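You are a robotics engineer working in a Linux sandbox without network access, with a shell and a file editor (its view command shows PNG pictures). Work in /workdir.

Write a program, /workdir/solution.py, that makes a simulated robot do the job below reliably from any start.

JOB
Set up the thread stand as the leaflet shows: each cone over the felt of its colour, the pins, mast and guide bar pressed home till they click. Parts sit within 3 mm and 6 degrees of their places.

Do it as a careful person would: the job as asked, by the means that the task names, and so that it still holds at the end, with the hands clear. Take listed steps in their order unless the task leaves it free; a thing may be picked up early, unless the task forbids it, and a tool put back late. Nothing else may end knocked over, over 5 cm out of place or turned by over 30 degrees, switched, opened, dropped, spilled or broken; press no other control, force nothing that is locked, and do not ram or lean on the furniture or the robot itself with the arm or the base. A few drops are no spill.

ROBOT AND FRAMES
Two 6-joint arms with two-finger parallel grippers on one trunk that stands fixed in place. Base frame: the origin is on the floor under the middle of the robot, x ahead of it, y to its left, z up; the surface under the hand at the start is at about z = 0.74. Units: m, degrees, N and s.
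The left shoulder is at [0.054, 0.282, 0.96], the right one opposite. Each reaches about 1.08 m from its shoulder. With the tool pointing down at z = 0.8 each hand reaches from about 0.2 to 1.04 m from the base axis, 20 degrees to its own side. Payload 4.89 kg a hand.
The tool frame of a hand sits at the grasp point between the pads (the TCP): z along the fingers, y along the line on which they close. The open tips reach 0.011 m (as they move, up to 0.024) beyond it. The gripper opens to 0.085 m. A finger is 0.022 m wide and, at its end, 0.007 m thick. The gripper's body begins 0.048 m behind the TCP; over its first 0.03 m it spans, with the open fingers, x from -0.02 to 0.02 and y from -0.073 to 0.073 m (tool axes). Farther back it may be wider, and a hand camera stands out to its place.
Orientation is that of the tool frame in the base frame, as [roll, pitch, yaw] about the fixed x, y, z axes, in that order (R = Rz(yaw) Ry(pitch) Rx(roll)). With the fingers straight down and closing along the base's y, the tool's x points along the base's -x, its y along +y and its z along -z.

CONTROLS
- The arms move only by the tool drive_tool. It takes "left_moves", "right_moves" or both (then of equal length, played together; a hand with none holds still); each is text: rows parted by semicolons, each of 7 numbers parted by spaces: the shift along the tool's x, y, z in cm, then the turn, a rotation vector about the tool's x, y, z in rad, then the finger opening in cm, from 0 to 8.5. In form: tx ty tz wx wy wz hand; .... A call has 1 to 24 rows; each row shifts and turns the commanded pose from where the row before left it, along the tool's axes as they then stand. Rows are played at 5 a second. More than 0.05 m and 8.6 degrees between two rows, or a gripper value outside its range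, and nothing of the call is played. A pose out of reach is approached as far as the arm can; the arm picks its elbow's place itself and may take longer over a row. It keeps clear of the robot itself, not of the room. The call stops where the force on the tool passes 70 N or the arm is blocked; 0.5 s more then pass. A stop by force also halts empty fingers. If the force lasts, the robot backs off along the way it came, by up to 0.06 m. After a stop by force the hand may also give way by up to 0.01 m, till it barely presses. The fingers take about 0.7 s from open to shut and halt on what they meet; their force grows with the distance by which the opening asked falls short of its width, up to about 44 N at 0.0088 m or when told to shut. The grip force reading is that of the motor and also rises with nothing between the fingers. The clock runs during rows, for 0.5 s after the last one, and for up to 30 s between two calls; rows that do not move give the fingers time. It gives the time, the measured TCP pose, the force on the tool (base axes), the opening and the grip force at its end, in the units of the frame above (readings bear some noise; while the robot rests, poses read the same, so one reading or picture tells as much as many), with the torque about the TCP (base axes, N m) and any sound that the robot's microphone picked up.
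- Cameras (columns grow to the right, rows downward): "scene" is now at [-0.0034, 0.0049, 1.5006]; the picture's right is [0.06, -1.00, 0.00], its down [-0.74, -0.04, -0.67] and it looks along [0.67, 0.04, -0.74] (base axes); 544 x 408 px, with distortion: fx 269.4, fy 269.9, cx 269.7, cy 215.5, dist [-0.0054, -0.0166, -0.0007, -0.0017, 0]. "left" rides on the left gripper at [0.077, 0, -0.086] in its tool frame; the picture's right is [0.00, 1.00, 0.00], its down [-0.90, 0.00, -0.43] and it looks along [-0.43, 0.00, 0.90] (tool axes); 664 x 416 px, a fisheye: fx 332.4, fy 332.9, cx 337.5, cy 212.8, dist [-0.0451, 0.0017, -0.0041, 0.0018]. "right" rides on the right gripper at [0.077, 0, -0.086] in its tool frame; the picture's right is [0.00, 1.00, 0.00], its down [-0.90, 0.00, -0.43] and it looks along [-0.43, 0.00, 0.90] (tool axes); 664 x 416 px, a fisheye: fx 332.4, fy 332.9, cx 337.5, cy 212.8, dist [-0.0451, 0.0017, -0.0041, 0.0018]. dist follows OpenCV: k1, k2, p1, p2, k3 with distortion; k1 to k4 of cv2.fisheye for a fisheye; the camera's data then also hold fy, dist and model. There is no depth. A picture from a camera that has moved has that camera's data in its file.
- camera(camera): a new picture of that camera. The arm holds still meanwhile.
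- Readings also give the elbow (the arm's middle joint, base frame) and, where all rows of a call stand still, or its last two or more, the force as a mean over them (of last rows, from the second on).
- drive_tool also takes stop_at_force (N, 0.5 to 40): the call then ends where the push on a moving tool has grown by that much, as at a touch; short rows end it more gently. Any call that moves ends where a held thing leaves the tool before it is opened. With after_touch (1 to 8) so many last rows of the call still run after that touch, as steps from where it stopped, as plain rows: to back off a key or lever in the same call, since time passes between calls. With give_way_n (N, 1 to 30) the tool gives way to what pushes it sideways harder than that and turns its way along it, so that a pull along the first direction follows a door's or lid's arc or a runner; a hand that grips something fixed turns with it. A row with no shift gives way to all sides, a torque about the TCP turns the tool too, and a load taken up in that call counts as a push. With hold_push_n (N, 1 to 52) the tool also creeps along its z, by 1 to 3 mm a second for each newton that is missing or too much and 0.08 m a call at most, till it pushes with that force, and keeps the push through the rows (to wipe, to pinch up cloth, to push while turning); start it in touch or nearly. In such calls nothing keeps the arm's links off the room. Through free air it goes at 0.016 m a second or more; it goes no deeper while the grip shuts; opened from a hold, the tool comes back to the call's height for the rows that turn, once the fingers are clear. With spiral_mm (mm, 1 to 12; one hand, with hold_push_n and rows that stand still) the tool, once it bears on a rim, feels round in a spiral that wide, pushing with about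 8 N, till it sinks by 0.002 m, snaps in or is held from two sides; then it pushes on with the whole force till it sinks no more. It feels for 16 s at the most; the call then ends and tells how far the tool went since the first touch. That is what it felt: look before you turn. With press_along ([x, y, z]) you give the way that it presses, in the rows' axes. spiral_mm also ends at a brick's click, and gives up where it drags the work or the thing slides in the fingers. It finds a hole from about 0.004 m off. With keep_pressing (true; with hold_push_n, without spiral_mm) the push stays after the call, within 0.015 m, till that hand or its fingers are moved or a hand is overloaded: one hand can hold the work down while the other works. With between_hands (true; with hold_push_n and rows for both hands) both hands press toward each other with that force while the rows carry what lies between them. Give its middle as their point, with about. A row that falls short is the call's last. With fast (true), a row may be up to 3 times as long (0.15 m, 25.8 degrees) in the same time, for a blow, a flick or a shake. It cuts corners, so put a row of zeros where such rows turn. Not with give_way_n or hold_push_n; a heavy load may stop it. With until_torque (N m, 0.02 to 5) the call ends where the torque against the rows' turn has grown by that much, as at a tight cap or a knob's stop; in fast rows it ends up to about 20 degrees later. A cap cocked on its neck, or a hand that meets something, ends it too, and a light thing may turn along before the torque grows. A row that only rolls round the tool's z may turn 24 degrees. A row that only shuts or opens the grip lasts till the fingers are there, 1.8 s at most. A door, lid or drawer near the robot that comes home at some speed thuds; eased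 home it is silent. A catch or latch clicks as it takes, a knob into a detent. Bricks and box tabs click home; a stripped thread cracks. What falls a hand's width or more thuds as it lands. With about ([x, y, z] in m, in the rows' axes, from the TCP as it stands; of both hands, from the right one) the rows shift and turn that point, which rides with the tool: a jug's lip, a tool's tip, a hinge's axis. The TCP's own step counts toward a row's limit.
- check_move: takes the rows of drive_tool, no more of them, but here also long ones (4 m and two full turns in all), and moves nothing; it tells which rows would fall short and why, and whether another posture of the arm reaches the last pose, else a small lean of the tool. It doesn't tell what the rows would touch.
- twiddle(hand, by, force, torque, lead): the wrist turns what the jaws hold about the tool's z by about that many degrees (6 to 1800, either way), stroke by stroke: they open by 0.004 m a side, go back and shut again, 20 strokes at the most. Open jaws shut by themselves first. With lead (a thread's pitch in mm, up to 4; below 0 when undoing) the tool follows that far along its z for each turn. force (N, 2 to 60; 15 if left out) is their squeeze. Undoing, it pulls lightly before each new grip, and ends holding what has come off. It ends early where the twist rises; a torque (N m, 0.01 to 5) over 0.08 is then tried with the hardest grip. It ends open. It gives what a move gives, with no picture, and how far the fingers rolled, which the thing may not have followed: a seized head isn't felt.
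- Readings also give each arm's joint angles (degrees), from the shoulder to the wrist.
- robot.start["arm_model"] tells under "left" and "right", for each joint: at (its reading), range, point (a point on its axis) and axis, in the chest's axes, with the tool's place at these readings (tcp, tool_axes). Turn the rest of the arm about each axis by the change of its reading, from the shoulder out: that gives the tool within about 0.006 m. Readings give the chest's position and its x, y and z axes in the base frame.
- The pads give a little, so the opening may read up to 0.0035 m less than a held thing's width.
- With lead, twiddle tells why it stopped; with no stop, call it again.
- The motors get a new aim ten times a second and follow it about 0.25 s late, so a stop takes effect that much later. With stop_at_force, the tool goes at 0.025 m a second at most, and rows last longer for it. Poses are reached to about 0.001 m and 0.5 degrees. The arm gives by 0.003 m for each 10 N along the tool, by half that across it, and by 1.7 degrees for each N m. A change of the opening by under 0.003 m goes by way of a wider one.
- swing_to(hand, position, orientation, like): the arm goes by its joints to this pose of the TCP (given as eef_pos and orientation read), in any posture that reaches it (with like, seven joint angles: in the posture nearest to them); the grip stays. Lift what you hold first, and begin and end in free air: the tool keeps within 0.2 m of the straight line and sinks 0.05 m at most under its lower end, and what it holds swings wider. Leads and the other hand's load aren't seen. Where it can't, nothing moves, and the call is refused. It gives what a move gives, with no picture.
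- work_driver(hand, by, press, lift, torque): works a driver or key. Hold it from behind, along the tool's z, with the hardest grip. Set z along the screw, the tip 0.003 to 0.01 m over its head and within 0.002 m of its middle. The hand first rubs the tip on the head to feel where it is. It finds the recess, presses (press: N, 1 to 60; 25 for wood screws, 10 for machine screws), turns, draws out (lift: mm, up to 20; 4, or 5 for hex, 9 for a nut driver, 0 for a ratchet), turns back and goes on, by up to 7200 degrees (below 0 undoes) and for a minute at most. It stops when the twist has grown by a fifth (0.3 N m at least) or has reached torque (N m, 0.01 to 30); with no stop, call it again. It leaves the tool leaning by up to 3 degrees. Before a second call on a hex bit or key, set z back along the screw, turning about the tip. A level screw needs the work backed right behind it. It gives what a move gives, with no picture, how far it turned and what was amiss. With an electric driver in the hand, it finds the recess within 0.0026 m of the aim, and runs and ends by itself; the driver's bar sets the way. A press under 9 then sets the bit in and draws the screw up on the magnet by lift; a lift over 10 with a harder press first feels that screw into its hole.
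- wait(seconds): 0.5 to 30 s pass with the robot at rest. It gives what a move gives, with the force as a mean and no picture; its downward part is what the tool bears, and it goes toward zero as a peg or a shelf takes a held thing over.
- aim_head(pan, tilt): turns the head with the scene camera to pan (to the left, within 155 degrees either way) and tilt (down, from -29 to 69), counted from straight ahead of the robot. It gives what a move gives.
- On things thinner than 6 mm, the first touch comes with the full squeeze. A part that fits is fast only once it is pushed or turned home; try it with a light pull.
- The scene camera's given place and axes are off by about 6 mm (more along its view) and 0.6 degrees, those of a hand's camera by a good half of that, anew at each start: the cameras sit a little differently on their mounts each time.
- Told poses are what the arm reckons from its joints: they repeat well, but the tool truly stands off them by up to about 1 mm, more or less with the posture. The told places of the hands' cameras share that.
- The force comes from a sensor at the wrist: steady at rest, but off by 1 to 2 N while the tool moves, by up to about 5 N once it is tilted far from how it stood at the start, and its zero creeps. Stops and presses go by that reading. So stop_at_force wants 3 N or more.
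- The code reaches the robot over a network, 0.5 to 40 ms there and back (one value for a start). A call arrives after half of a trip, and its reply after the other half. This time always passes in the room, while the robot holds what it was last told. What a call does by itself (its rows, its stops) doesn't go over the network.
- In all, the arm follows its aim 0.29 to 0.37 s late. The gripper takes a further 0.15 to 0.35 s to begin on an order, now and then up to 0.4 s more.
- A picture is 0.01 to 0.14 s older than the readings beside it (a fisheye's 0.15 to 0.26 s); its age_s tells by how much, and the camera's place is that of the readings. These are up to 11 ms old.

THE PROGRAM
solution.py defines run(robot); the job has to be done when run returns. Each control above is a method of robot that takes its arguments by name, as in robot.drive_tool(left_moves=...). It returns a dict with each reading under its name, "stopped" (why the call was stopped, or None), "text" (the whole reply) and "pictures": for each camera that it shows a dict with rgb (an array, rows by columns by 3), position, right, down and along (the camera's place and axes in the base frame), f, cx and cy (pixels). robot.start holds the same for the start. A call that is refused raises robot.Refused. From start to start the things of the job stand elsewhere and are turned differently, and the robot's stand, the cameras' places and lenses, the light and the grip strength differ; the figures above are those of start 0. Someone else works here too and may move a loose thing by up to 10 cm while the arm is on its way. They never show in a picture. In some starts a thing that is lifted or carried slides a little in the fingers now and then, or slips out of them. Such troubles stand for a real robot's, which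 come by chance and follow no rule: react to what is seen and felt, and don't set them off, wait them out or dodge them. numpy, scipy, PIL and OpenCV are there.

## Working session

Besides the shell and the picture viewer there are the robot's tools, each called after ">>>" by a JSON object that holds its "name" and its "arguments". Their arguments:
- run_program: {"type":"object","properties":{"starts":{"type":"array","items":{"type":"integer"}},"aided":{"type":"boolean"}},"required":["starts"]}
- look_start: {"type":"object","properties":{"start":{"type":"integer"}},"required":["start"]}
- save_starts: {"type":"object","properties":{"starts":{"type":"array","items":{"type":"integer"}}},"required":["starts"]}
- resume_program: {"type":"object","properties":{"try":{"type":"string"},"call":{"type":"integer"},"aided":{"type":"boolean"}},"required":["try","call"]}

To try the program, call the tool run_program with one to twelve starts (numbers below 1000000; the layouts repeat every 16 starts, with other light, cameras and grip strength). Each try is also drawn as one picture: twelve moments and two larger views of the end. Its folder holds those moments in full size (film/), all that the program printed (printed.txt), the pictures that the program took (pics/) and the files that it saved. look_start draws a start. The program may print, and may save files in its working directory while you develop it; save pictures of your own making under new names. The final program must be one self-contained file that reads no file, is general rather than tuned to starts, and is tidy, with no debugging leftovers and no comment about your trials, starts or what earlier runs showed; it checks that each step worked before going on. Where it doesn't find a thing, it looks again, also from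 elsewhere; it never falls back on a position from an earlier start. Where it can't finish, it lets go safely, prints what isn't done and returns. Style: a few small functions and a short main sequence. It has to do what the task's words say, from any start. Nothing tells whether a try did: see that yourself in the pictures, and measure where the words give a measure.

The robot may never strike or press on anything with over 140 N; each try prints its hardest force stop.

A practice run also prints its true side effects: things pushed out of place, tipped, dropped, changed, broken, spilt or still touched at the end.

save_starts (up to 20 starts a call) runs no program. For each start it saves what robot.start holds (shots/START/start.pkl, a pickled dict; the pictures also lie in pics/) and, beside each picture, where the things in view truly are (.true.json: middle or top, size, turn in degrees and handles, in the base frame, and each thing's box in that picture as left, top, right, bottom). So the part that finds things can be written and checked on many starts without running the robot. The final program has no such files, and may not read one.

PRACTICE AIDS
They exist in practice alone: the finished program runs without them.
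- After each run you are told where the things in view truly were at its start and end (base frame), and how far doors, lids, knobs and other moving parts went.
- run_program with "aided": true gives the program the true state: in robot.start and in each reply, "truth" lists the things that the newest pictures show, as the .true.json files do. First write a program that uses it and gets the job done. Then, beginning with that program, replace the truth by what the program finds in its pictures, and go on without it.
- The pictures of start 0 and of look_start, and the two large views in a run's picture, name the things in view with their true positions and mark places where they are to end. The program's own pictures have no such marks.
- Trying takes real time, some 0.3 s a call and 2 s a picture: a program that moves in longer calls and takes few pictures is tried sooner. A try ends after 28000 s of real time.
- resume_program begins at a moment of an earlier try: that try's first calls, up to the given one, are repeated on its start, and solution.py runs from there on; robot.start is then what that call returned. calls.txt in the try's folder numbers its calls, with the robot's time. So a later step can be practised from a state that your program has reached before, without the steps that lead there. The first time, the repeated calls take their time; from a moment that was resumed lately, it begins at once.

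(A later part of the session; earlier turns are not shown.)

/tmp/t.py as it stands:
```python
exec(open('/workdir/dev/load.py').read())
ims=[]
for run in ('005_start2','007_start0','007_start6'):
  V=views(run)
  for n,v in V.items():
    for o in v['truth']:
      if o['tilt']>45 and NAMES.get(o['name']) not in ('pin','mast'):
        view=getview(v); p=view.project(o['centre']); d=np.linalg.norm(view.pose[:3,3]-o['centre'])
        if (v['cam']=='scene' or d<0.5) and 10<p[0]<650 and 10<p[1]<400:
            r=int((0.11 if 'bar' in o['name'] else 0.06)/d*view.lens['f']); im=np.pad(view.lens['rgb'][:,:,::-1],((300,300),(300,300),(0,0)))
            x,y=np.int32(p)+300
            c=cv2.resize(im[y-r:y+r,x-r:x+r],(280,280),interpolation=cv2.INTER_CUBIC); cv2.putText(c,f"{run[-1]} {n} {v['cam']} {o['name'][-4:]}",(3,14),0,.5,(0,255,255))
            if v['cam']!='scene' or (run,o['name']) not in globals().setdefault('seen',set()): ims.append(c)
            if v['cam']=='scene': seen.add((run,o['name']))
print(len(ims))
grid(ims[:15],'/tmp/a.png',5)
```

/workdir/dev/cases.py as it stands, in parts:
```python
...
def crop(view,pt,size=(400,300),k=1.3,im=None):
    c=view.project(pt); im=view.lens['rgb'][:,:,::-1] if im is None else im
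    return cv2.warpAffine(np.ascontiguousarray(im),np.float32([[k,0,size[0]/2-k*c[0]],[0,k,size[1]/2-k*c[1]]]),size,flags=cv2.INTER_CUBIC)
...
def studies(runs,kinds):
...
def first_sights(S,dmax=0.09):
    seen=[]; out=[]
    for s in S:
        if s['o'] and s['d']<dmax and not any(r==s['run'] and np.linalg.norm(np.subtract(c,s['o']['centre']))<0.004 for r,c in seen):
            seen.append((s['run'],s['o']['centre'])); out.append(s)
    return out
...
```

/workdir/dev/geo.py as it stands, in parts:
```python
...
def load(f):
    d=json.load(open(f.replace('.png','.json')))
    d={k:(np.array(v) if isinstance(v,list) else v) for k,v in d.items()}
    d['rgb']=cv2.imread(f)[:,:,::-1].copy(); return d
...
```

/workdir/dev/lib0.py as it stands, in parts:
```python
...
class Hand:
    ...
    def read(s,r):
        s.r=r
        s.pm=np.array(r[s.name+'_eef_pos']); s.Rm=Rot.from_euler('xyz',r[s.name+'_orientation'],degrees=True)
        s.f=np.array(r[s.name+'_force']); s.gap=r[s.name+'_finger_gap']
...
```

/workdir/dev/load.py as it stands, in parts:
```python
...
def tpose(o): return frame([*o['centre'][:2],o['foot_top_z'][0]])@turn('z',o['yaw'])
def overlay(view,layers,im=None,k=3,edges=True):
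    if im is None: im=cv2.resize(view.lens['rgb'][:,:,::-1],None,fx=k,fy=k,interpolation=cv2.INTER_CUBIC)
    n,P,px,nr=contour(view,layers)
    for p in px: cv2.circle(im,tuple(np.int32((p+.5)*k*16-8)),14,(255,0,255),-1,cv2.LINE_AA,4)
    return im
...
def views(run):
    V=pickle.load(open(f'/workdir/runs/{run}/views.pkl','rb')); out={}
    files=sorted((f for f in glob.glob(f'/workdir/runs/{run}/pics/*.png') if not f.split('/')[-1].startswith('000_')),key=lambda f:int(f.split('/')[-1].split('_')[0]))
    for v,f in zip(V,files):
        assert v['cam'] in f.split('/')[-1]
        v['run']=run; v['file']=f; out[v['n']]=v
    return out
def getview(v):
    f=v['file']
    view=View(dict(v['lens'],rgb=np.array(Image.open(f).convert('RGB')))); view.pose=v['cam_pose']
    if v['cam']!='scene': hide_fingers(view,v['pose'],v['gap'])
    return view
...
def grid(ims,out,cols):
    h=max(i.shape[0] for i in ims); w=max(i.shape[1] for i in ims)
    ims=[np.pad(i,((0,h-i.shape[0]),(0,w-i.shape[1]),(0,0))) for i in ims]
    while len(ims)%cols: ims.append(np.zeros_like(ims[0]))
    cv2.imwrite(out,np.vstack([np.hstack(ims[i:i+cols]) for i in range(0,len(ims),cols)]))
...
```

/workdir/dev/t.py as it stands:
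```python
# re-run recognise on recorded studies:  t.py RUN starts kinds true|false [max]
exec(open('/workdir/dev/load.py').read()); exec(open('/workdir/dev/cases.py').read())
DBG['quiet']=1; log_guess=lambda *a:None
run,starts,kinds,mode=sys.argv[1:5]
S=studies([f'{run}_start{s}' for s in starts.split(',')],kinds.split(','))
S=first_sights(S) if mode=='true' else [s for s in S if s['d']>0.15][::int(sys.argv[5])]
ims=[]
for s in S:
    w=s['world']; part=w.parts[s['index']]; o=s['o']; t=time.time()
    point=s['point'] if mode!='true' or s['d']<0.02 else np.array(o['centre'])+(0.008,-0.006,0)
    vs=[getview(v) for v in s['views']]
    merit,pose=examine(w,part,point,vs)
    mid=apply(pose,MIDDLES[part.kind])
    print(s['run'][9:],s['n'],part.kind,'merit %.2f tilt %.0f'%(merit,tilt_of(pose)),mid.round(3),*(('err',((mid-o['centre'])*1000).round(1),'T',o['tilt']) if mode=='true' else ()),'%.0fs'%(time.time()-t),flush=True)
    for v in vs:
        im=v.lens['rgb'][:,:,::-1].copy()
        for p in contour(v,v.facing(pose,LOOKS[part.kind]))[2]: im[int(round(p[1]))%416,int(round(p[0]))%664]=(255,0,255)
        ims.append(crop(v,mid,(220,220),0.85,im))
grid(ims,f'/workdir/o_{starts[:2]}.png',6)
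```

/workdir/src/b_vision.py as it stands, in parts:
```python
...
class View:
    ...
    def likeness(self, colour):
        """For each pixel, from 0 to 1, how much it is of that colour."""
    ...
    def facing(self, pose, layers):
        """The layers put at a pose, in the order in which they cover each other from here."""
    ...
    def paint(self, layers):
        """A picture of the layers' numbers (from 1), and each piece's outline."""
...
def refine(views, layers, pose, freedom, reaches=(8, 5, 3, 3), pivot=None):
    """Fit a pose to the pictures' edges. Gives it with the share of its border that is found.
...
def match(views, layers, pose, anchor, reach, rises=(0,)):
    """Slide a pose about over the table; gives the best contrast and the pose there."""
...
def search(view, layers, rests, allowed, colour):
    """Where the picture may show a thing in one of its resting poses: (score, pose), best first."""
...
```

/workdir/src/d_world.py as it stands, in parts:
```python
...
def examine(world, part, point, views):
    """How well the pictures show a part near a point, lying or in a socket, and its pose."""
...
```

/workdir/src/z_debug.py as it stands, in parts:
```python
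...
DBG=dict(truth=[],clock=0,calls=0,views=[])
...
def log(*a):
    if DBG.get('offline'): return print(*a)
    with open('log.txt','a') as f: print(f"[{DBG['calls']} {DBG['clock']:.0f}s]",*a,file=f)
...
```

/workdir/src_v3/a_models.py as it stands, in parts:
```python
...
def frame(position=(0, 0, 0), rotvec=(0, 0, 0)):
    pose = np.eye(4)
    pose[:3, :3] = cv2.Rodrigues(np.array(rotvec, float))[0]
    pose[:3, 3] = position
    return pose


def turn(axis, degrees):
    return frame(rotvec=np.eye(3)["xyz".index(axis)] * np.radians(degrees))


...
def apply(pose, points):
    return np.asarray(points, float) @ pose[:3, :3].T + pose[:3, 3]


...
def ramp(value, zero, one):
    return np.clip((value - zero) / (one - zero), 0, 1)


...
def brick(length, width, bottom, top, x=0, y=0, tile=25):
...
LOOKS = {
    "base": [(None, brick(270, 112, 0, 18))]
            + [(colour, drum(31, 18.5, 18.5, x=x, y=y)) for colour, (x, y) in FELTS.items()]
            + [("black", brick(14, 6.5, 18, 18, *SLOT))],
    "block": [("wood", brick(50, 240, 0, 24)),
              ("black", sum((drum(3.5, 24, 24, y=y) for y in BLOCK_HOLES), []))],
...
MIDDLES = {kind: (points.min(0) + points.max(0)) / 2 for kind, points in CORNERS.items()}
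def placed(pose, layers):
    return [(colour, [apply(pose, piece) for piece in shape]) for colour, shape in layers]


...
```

```bash
cd /workdir && cp o_16.png /tmp/t16.png; cp o_23.png /tmp/t23.png; (timeout 570 python3 dev/t.py 009 17,18,19,20,21,22 pin,mast false 5 > /tmp/a.txt 2>&1 & timeout 570 python3 dev/t.py 009 24,23,25,26,27 pin,mast false 5 > /tmp/b.txt 2>&1; wait); cat /tmp/a.txt /tmp/b.txt | sort -k5 -r | head -12; cat /tmp/a.txt /tmp/b.txt | wc -l
```

```text
20 213 pin merit 0.77 tilt 93 [1.049 0.051 0.748] 5s
20 112 pin merit 0.60 tilt 92 [1.062 0.198 0.747] 4s
19 333 pin merit 0.52 tilt 86 [0.366 0.424 0.751] 7s
19 208 pin merit 0.51 tilt 92 [0.979 0.299 0.747] 6s
19 147 pin merit 0.40 tilt 93 [0.783 0.097 0.768] 7s
18 162 pin merit 0.39 tilt 0 [0.715 0.029 0.799] 7s
18 403 pin merit 0.26 tilt 104 [1.001 0.248 0.759] 6s
18 220 pin merit 0.25 tilt 104 [0.997 0.246 0.758] 6s
24 75 pin merit 0.25 tilt 0 [0.769 0.375 0.805] 6s
25 77 pin merit 0.23 tilt 0 [0.834 0.163 0.795] 5s
19 261 pin merit 0.22 tilt 95 [ 0.356 -0.162  0.779] 10s
25 411 mast merit 0.13 tilt 96 [0.411 0.009 0.755] 12s
18
```

View /tmp/t16.png

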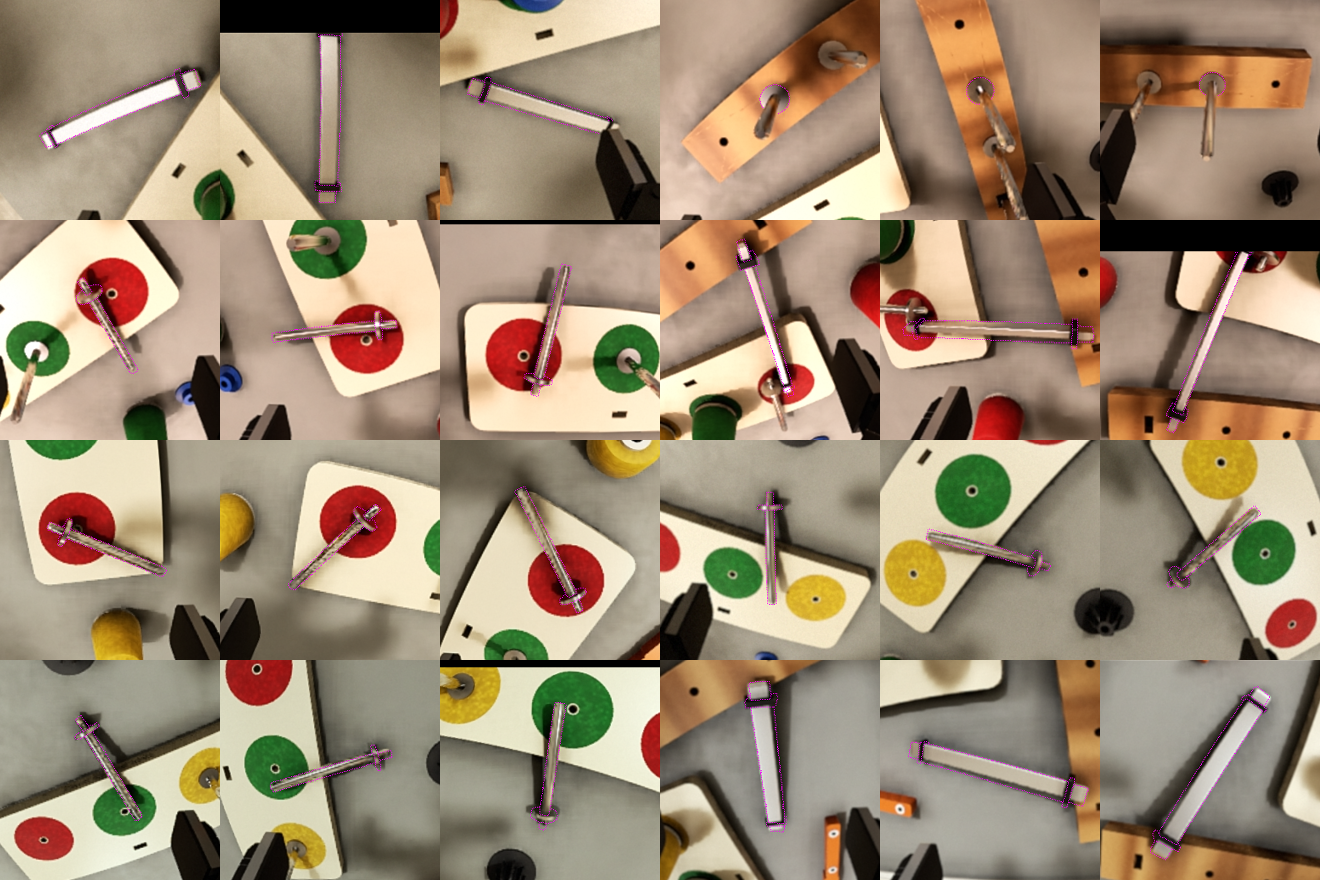

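View /tmp/t23.png

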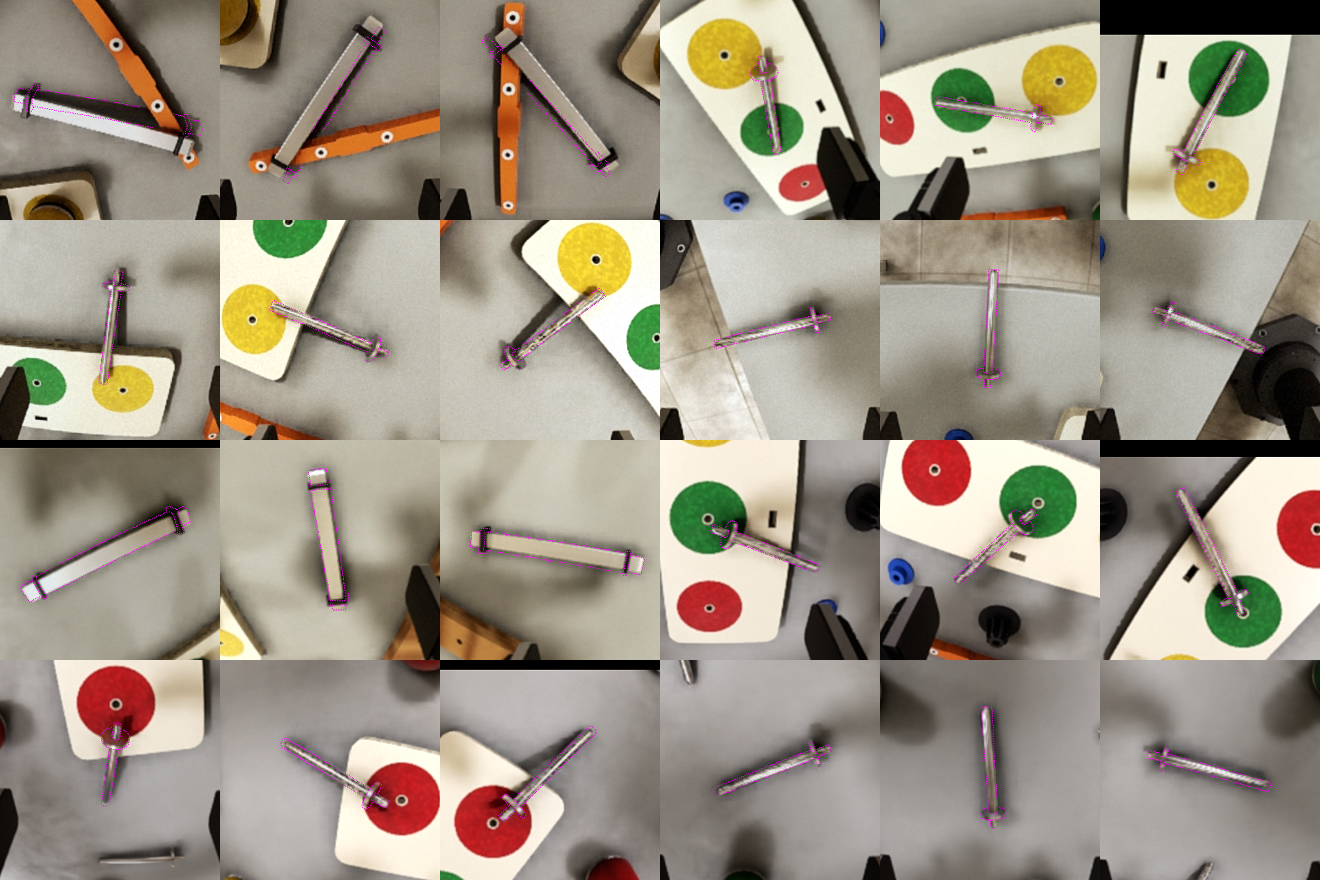

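```bash
cd /workdir && cat > dev/t5.py <<'EOF'
exec(open('/workdir/dev/load.py').read()); exec(open('/workdir/dev/cases.py').read())
DBG['quiet']=1; log_guess=lambda *a:None
S=first_sights(studies([f'009_start{s}' for s in (17,18,22,25)],['mast'])); ims=[]; out=[]
FLIP=frame((0,0,0.161))@turn('x',180)
M=LOOKS['mast']
for s in S:
    w=s['world']; part=w.parts[s['index']]; o=s['o']
    vs=[getview(v) for v in s['views']]
    merit,pose=examine(w,part,np.array(o['centre']),vs); out.append((s['run'],s['n'],pose))
    for p in (pose,pose@FLIP):
        q,share=refine(vs,M,p,(3,3,3,6,6,6),(4,3,3),frame(apply(p,MIDDLES['mast'])))
        B=[(c if c=='black' else None,sh) for c,sh in M]
        areas=[]
        for v in vs:
            lab=v.paint([(None,[apply(p,x) for x in brick(28,18,9,19)])])[0]>0
            ref=v.paint([(None,[apply(p,x) for x in brick(22,14,12,16)])])[0]>0
            areas.append(round(float((v.likeness('black')*lab).sum()/max(ref.sum(),1)),2) if not (v.hidden[lab]).any() else None)
        print(s['run'],s['n'],'share %.2f contrast %.2f'%(share,match(vs,M,q,MIDDLES['mast'],0)[0]),areas)
    for z in (0.014,0.147):
        for v in vs: ims.append(crop(v,apply(pose,(0,0,z)),(200,200),3.0*np.linalg.norm(apply(pose,(0,0,z))-v.pose[:3,3])/0.25))
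grid(ims,'/workdir/o.png',6); pickle.dump(out,open('/tmp/masts.pkl','wb'))
EOF
python3 dev/t5.py
```

```text
009_start17 384 share 0.57 contrast 0.54 [1.09, 1.19, 1.37]
009_start17 384 share 0.53 contrast 0.47 [0.41, 0.74, None]
009_start18 580 share 0.43 contrast 0.48 [0.89, 1.09, 0.97]
009_start18 580 share 0.43 contrast 0.48 [0.45, 0.6, 1.07]
009_start22 351 share 0.47 contrast 0.51 [1.18, 1.5, 1.16]
009_start22 351 share 0.49 contrast 0.46 [0.42, 0.59, 0.72]
009_start25 433 share 0.46 contrast 0.40 [1.3, 0.86, 1.06]
009_start25 433 share 0.45 contrast 0.33 [0.69, 0.75, 1.1]
```

View /workdir/o.png

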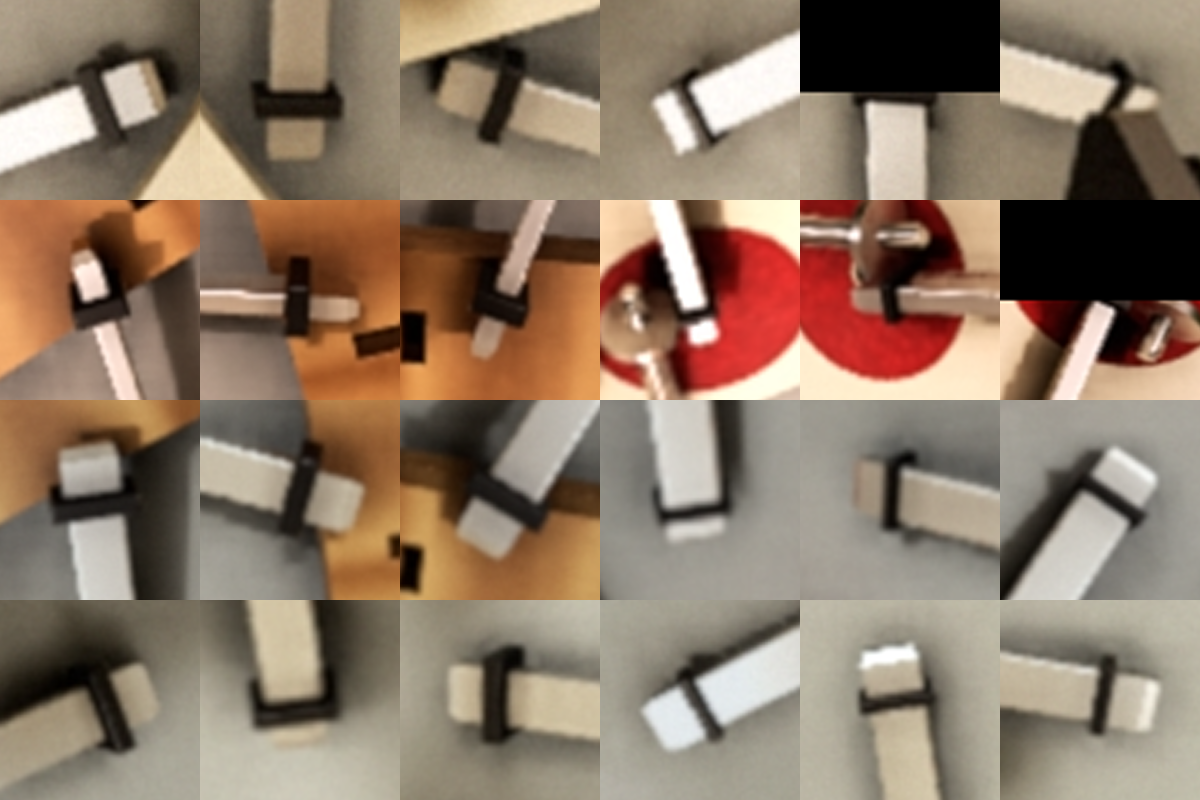

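```bash
cd /workdir && python3 - <<'EOF'
exec(open('/workdir/dev/load.py').read())
for run,n in (('009_start17',384),('009_start25',433),('009_start27',276),('009_start17',2)):
    V=views(run); n=min(V,key=lambda k:abs(k-n))
    print([o for o in V[n]['truth'] if o['name'] in ('flat mast',) or (o['name']=='spool pin' and o['tilt']>30)])
EOF
```

```text
[{'name': 'flat mast', 'centre': [0.612, 0.199, 0.746], 'size': [0.022, 0.014, 0.161], 'yaw': -103.0, 'tilt': 91, 'foot_top_z': [0.738, 0.754]}]
[{'name': 'spool pin', 'centre': [0.568, 0.261, 0.748], 'size': [0.022, 0.022, 0.105], 'yaw': 91.0, 'tilt': 95, 'foot_top_z': [0.73, 0.766]}, {'name': 'flat mast', 'centre': [0.681, 0.042, 0.746], 'size': [0.022, 0.014, 0.161], 'yaw': -103.0, 'tilt': 91, 'foot_top_z': [0.738, 0.754]}]
[{'name': 'spool pin', 'centre': [0.709, -0.34, 0.748], 'size': [0.022, 0.022, 0.105], 'yaw': 85.0, 'tilt': 94, 'foot_top_z': [0.728, 0.767]}, {'name': 'spool pin', 'centre': [0.693, -0.197, 0.758], 'size': [0.022, 0.022, 0.105], 'yaw': 43.0, 'tilt': 107, 'foot_top_z': [0.73, 0.786]}, {'name': 'flat mast', 'centre': [0.853, 0.185, 0.832], 'size': [0.022, 0.014, 0.161], 'yaw': -83.0, 'tilt': 0, 'foot_top_z': [0.752, 0.913]}]
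[{'name': 'flat mast', 'centre': [0.909, 0.338, 0.832], 'size': [0.022, 0.014, 0.161], 'yaw': -82.0, 'tilt': 0, 'foot_top_z': [0.752, 0.913]}]
```

```bash
cd /workdir && grep -E "measured bar|study.*bar|DROP bar" runs/009_start16/log.txt | head -5 | cut -c1-150; cat > dev/t6.py <<'EOF'
exec(open('/workdir/dev/load.py').read()); exec(open('/workdir/dev/cases.py').read())
run='009_start16'; V=views(run)
n=[int(re.match(r'\[(\d+)',l)[1]) for l in open(f'runs/{run}/log.txt') if 'measured bar' in l][1]
v=V[n]; view=getview(v); o=[o for o in v['truth'] if 'bar' in o['name']][0]; print(o)
pose=tpose(o); L=LOOKS['bar']
p2=match([view],L,pose,MIDDLES['bar'],0.022)[1]; print((p2-pose)[:3,3])
p3,sh=refine([view],L,p2,(3,3,.3,.05,.05,4),(10,6,3,3)); print((p3-pose)[:3,3],sh)
im=overlay(view,view.facing(p3,L),k=1); lk=cv2.cvtColor(np.uint8(view.likeness('orange')*255),cv2.COLOR_GRAY2BGR)
grid([im,lk],'o.png',2)
EOF
python3 dev/t6.py
```

```text
[341 618s] measured bar 0.72 [0.8319 0.0163 0.7407] 61.1 err [-1.1  1.3  1.2] yaw 0.1 tilt 0
[348 628s] DROP bar row 8 of 14
[358 651s] study tilt 175 bar 0.43 [0.7604 0.0047 0.7717] -86.6 err [-8.2 -4.8 15.3] yaw 5.4 tilt 0
[370 713s] study tilt 1 bar 0.96 [0.7661 0.0086 0.7413] 89.0 err [-1.7 -1.4  1.8] yaw 1.0 tilt 0
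[375 746s] measured bar 0.51 [0.7669 0.0102 0.7414] 88.4 err [-1.1  0.2  1.9] yaw 0.4 tilt 0
{'name': 'orange guide bar', 'centre': [0.768, 0.01, 0.748], 'size': [0.2, 0.018, 0.016], 'yaw': -92.0, 'tilt': 0, 'foot_top_z': [0.74, 0.756]}
[-0.0013  0.0013  0.    ]
[-0.0011  0.0006  0.0005] 0.46843749124570233
```

View /workdir/o.png

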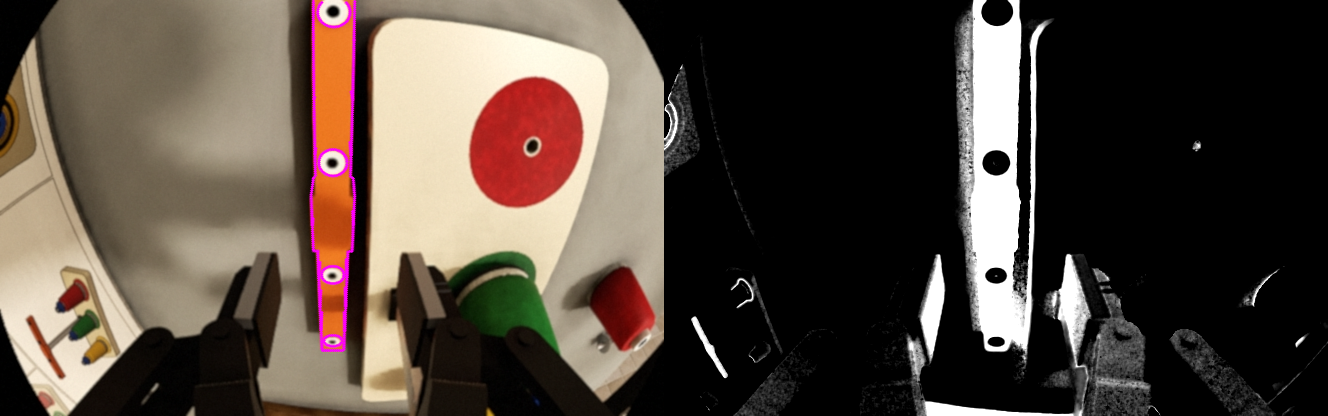

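```bash
cd /workdir && cat > dev/t7.py <<'EOF'
import re,glob,numpy as np,collections,sys
D=collections.defaultdict(list)
for f in glob.glob(f'/workdir/runs/{sys.argv[1]}_start*/log.txt'):
    for l in open(f):
        m=re.search(r'\] (measured|seated|carrier) (?:\w+ )??(pin|holder|cone|cap|mast|bar|base|block) (\d\.\d\d) .*err \[(.*?)\]',l)
        if m and np.abs(np.array(m[4].split(),float)).max()<4: D[m[1],m[2]].append(float(m[3]))
        m=re.search(r'\] in hand (\d\.\d\d) (?:\w+ )??(pin|holder|cone|cap|mast|bar) .*err\(tool\) \[(.*?)\]',l)
        if m and np.abs(np.array(m[3].split(),float)).max()<2.5: D['hand',m[2]].append(float(m[1]))
for k in sorted(D): v=np.sort(D[k]); print(k,len(v),v[:8],np.median(v))
EOF
python3 dev/t7.py '00[789]'
```

```text
('carrier', 'base') 780 [0.   0.7  0.72 0.73 0.78 0.79 0.81 0.82] 1.0
('carrier', 'block') 31 [0.64 0.65 0.69 0.72 0.73 0.73 0.76 0.78] 0.87
('hand', 'bar') 10 [0.23 0.67 0.68 0.79 0.81 0.83 0.83 0.93] 0.8200000000000001
('hand', 'cap') 58 [0.58 0.68 0.73 0.77 0.77 0.78 0.8  0.8 ] 0.915
('hand', 'cone') 53 [0.7  0.75 0.77 0.8  0.8  0.81 0.81 0.81] 0.91
('hand', 'holder') 66 [0.29 0.67 0.74 0.8  0.87 0.87 0.88 0.88] 0.92
('hand', 'mast') 13 [0.16 0.2  0.89 0.93 0.97 0.98 0.98 0.98] 0.98
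('hand', 'pin') 66 [0.   0.   0.   0.69 0.7  0.71 0.73 0.73] 0.9
('measured', 'bar') 41 [0.49 0.5  0.51 0.51 0.51 0.54 0.55 0.65] 0.79
('measured', 'cap') 57 [0.23 0.23 0.67 0.84 0.88 0.92 0.93 0.94] 0.98
('measured', 'cone') 64 [0.84 0.85 0.85 0.86 0.86 0.87 0.88 0.89] 0.98
('measured', 'holder') 58 [0.51 0.6  0.64 0.66 0.7  0.83 0.84 0.86] 0.89
('measured', 'mast') 41 [0.59 0.96 0.97 0.98 0.99 0.99 0.99 0.99] 1.0
('measured', 'pin') 80 [0.8  0.81 0.82 0.83 0.84 0.88 0.88 0.88] 0.95
('seated', 'bar') 9 [0.71 0.8  0.83 0.86 0.88 0.92 0.92 0.94] 0.88
('seated', 'cap') 58 [0.91 0.92 0.93 0.93 0.93 0.93 0.94 0.94] 0.97
('seated', 'cone') 58 [0.52 0.55 0.55 0.55 0.55 0.56 0.56 0.56] 0.58
('seated', 'holder') 64 [0.68 0.71 0.77 0.79 0.79 0.8  0.8  0.81] 0.85
('seated', 'mast') 11 [0.8  0.95 0.97 0.98 0.99 1.   1.   1.  ] 1.0
('seated', 'pin') 67 [0.82 0.85 0.87 0.89 0.89 0.89 0.89 0.9 ] 1.0
```

```bash
cd /workdir && cat > dev/t6.py <<'EOF'
exec(open('/workdir/dev/load.py').read()); exec(open('/workdir/dev/cases.py').read())
for f in sorted(glob.glob('runs/00[789]_start*/log.txt')):
    run=f.split('/')[1]; ns=[int(re.match(r'\[(\d+)',l)[1]) for l in open(f) if 'measured bar' in l][:2]
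    if not ns: continue
    V=views(run); n=ns[-1]
    if n not in V: continue
    v=V[n]; os_=[o for o in v['truth'] if 'bar' in o['name']]
    if not os_ or os_[0]['tilt']>5: continue
    out=[]
    for lo,hi in ((.15,.45),(.35,.6),(.45,.7)):
        view=getview(v); pose=tpose(os_[0]); L=LOOKS['bar']
        hue,sat,val=cv2.split(cv2.cvtColor(view.rgb,cv2.COLOR_RGB2HSV)); off=np.abs((hue-24+180)%360-180)
        view.maps['orange']=np.float32(ramp(off,15.6,8.4)*ramp(sat,lo,hi)*ramp(sat*val,.04,.12))
        c,p2=match([view],L,pose,MIDDLES['bar'],0.022); p3,sh=refine([view],L,p2,(3,3,.3,.05,.05,4),(10,6,3,3)); out.append('%.2f/%.2f'%(sh,c))
    m=view.paint(placed(p3,L))[0]==1
    print(run[:3],run[9:],n,*out,'sat',np.percentile(sat[m],[10,50]).round(2),'hue',np.percentile(hue[m],[10,50,90]).round())
EOF
python3 dev/t6.py
```

```text
008 0 267 0.73/0.80 0.81/0.89 0.86/0.92 sat [0.71 0.83] hue [20. 25. 26.]
008 1 301 0.77/0.71 0.81/0.79 0.82/0.84 sat [0.76 0.86] hue [19. 23. 24.]
008 10 160 0.86/0.86 0.90/0.91 0.89/0.89 sat [0.45 0.75] hue [18. 25. 33.]
008 11 150 0.65/0.74 0.66/0.80 0.67/0.84 sat [0.71 0.83] hue [21. 25. 27.]
008 12 358 0.82/0.78 0.87/0.86 0.89/0.91 sat [0.67 0.82] hue [21. 26. 28.]
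008 13 207 0.74/0.74 0.76/0.83 0.79/0.87 sat [0.7  0.79] hue [22. 28. 30.]
008 3 289 0.74/0.57 0.76/0.61 0.78/0.62 sat [0.69 0.8 ] hue [21. 26. 28.]
008 7 267 0.78/0.79 0.79/0.84 0.79/0.85 sat [0.67 0.81] hue [20. 24. 27.]
009 16 375 0.47/0.61 0.49/0.66 0.55/0.71 sat [0.77 0.82] hue [21. 26. 27.]
009 19 591 0.79/0.78 0.81/0.84 0.82/0.88 sat [0.7  0.79] hue [20. 27. 29.]
009 20 513 0.82/0.75 0.82/0.78 0.82/0.82 sat [0.73 0.82] hue [19. 24. 26.]
009 21 354 0.77/0.74 0.78/0.78 0.78/0.82 sat [0.76 0.85] hue [20. 24. 26.]
009 24 456 0.64/0.39 0.71/0.50 0.75/0.53 sat [0.74 0.8 ] hue [19. 27. 29.]
009 26 355 0.72/0.78 0.84/0.87 0.90/0.90 sat [0.71 0.82] hue [20. 27. 27.]
```

```bash
cd /workdir && python3 - <<'EOF'
import re,glob,numpy as np
for f in sorted(glob.glob('runs/00[5-9]_start*/log.txt')):
    for l in open(f):
        m=re.search(r'\] (measured) (?:\w+ )??(pin|holder|cone|cap|mast|bar) (\d\.\d\d) .*err \[(.*?)\]',l)
        if m and np.abs(np.array(m[4].split(),float)).max()>=4: print(f[5:16],m[2],m[3],m[4],end=' | ')
EOF
```

```text
008_start1/ cone 0.00 49.6 29.2 -0.  | 008_start10 holder 0.75  -0.2   0.  -30.8 | 008_start10 holder 0.73  -0.4  -0.3 -30.8 | 008_start10 holder 0.74  -0.4  -0.2 -30.1 | 008_start10 cap 0.99   0.1  -0.5 -11.  | 008_start10 pin 0.22   11.8 -266.9  -63.5 | 008_start10 pin 0.21   11.5 -267.2  -61.7 | 008_start12 holder 0.71  -0.2  -1.1 -31.3 | 008_start12 holder 0.70  -0.   -1.1 -31.1 | 008_start12 holder 0.66  -0.4  -1.  -31.  | 008_start12 holder 0.68  -0.2  -0.7 -31.2 | 008_start12 cap 0.88  -1.2  -0.8 -10.9 | 008_start12 cap 0.22 -2.1  1.7 -8.7 | 008_start12 cap 0.39 -1.   0.1 -4.7 | 008_start12 cap 0.30 -10.3  -7.8  -8.5 | 008_start12 cap 0.36 -8.4 -6.7 -1.9 | 008_start12 cap 0.44 -1.3  0.3 -5.1 | 008_start13 holder 0.70  -0.8   1.6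 -30.9 | 008_start13 holder 0.69   0.3   1.8 -31.1 | 008_start13 holder 0.67  -0.3   1.2 -30.8 | 008_start13 holder 0.68  -0.6   1.  -30.5 | 008_start13 holder 0.68  -0.9   1.7 -30.9 | 008_start13 holder 0.68  -0.2   1.3 -30.5 | 008_start3/ holder 0.00 -28.6  19.    0.  | 008_start6/ holder 0.00 69.1 24.  -0.  | 008_start6/ holder 0.69  -0.2  -0.9 -30.6 | 008_start6/ holder 0.68  -0.6  -1.7 -30.7 | 008_start6/ holder 0.66  -0.   -1.7 -31.1 | 008_start6/ holder 0.69  -0.2  -1.  -30.8 | 008_start6/ holder 0.66  -0.2  -1.7 -30.5 | 008_start6/ holder 0.68   0.   -1.7 -30.9 | 008_start6/ holder 0.68  -1.   -1.5 -30.5 | 008_start6/ holder 0.68  -0.   -1.5 -30.7 | 008_start6/ holder 0.67  -0.6  -1.3 -30.7 | 008_start6/ holder 0.66  -1.   -1.1 -30.8 | 008_start6/ holder 0.67  -0.2  -1.2 -30.7 | 008_start6/ holder 0.66  -0.4  -0.8 -30.6 | 008_start6/ holder 0.67  -0.7  -1.1 -30.3 | 008_start8/ holder 0.68   0.4   0.8 -31.3 | 008_start8/ holder 0.66  -1.1   0.7 -30.7 | 008_start8/ holder 0.70   0.    0.9 -30.8 | 008_start8/ holder 0.68  -0.3   1.4 -31.  | 008_start8/ pin 0.00 -4.  31.7  0.5 | 008_start9/ cap 0.89   0.5   1.6 -10.6 | 008_start9/ mast 0.26 14.   8.   3.1 | 008_start9/ mast 0.19  8.9 15.5  2.1 | 009_start16 cap 0.00 -70.  -67.5  -0.  | 009_start17 cone 0.00 61.1 23.8  0.  | 
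```

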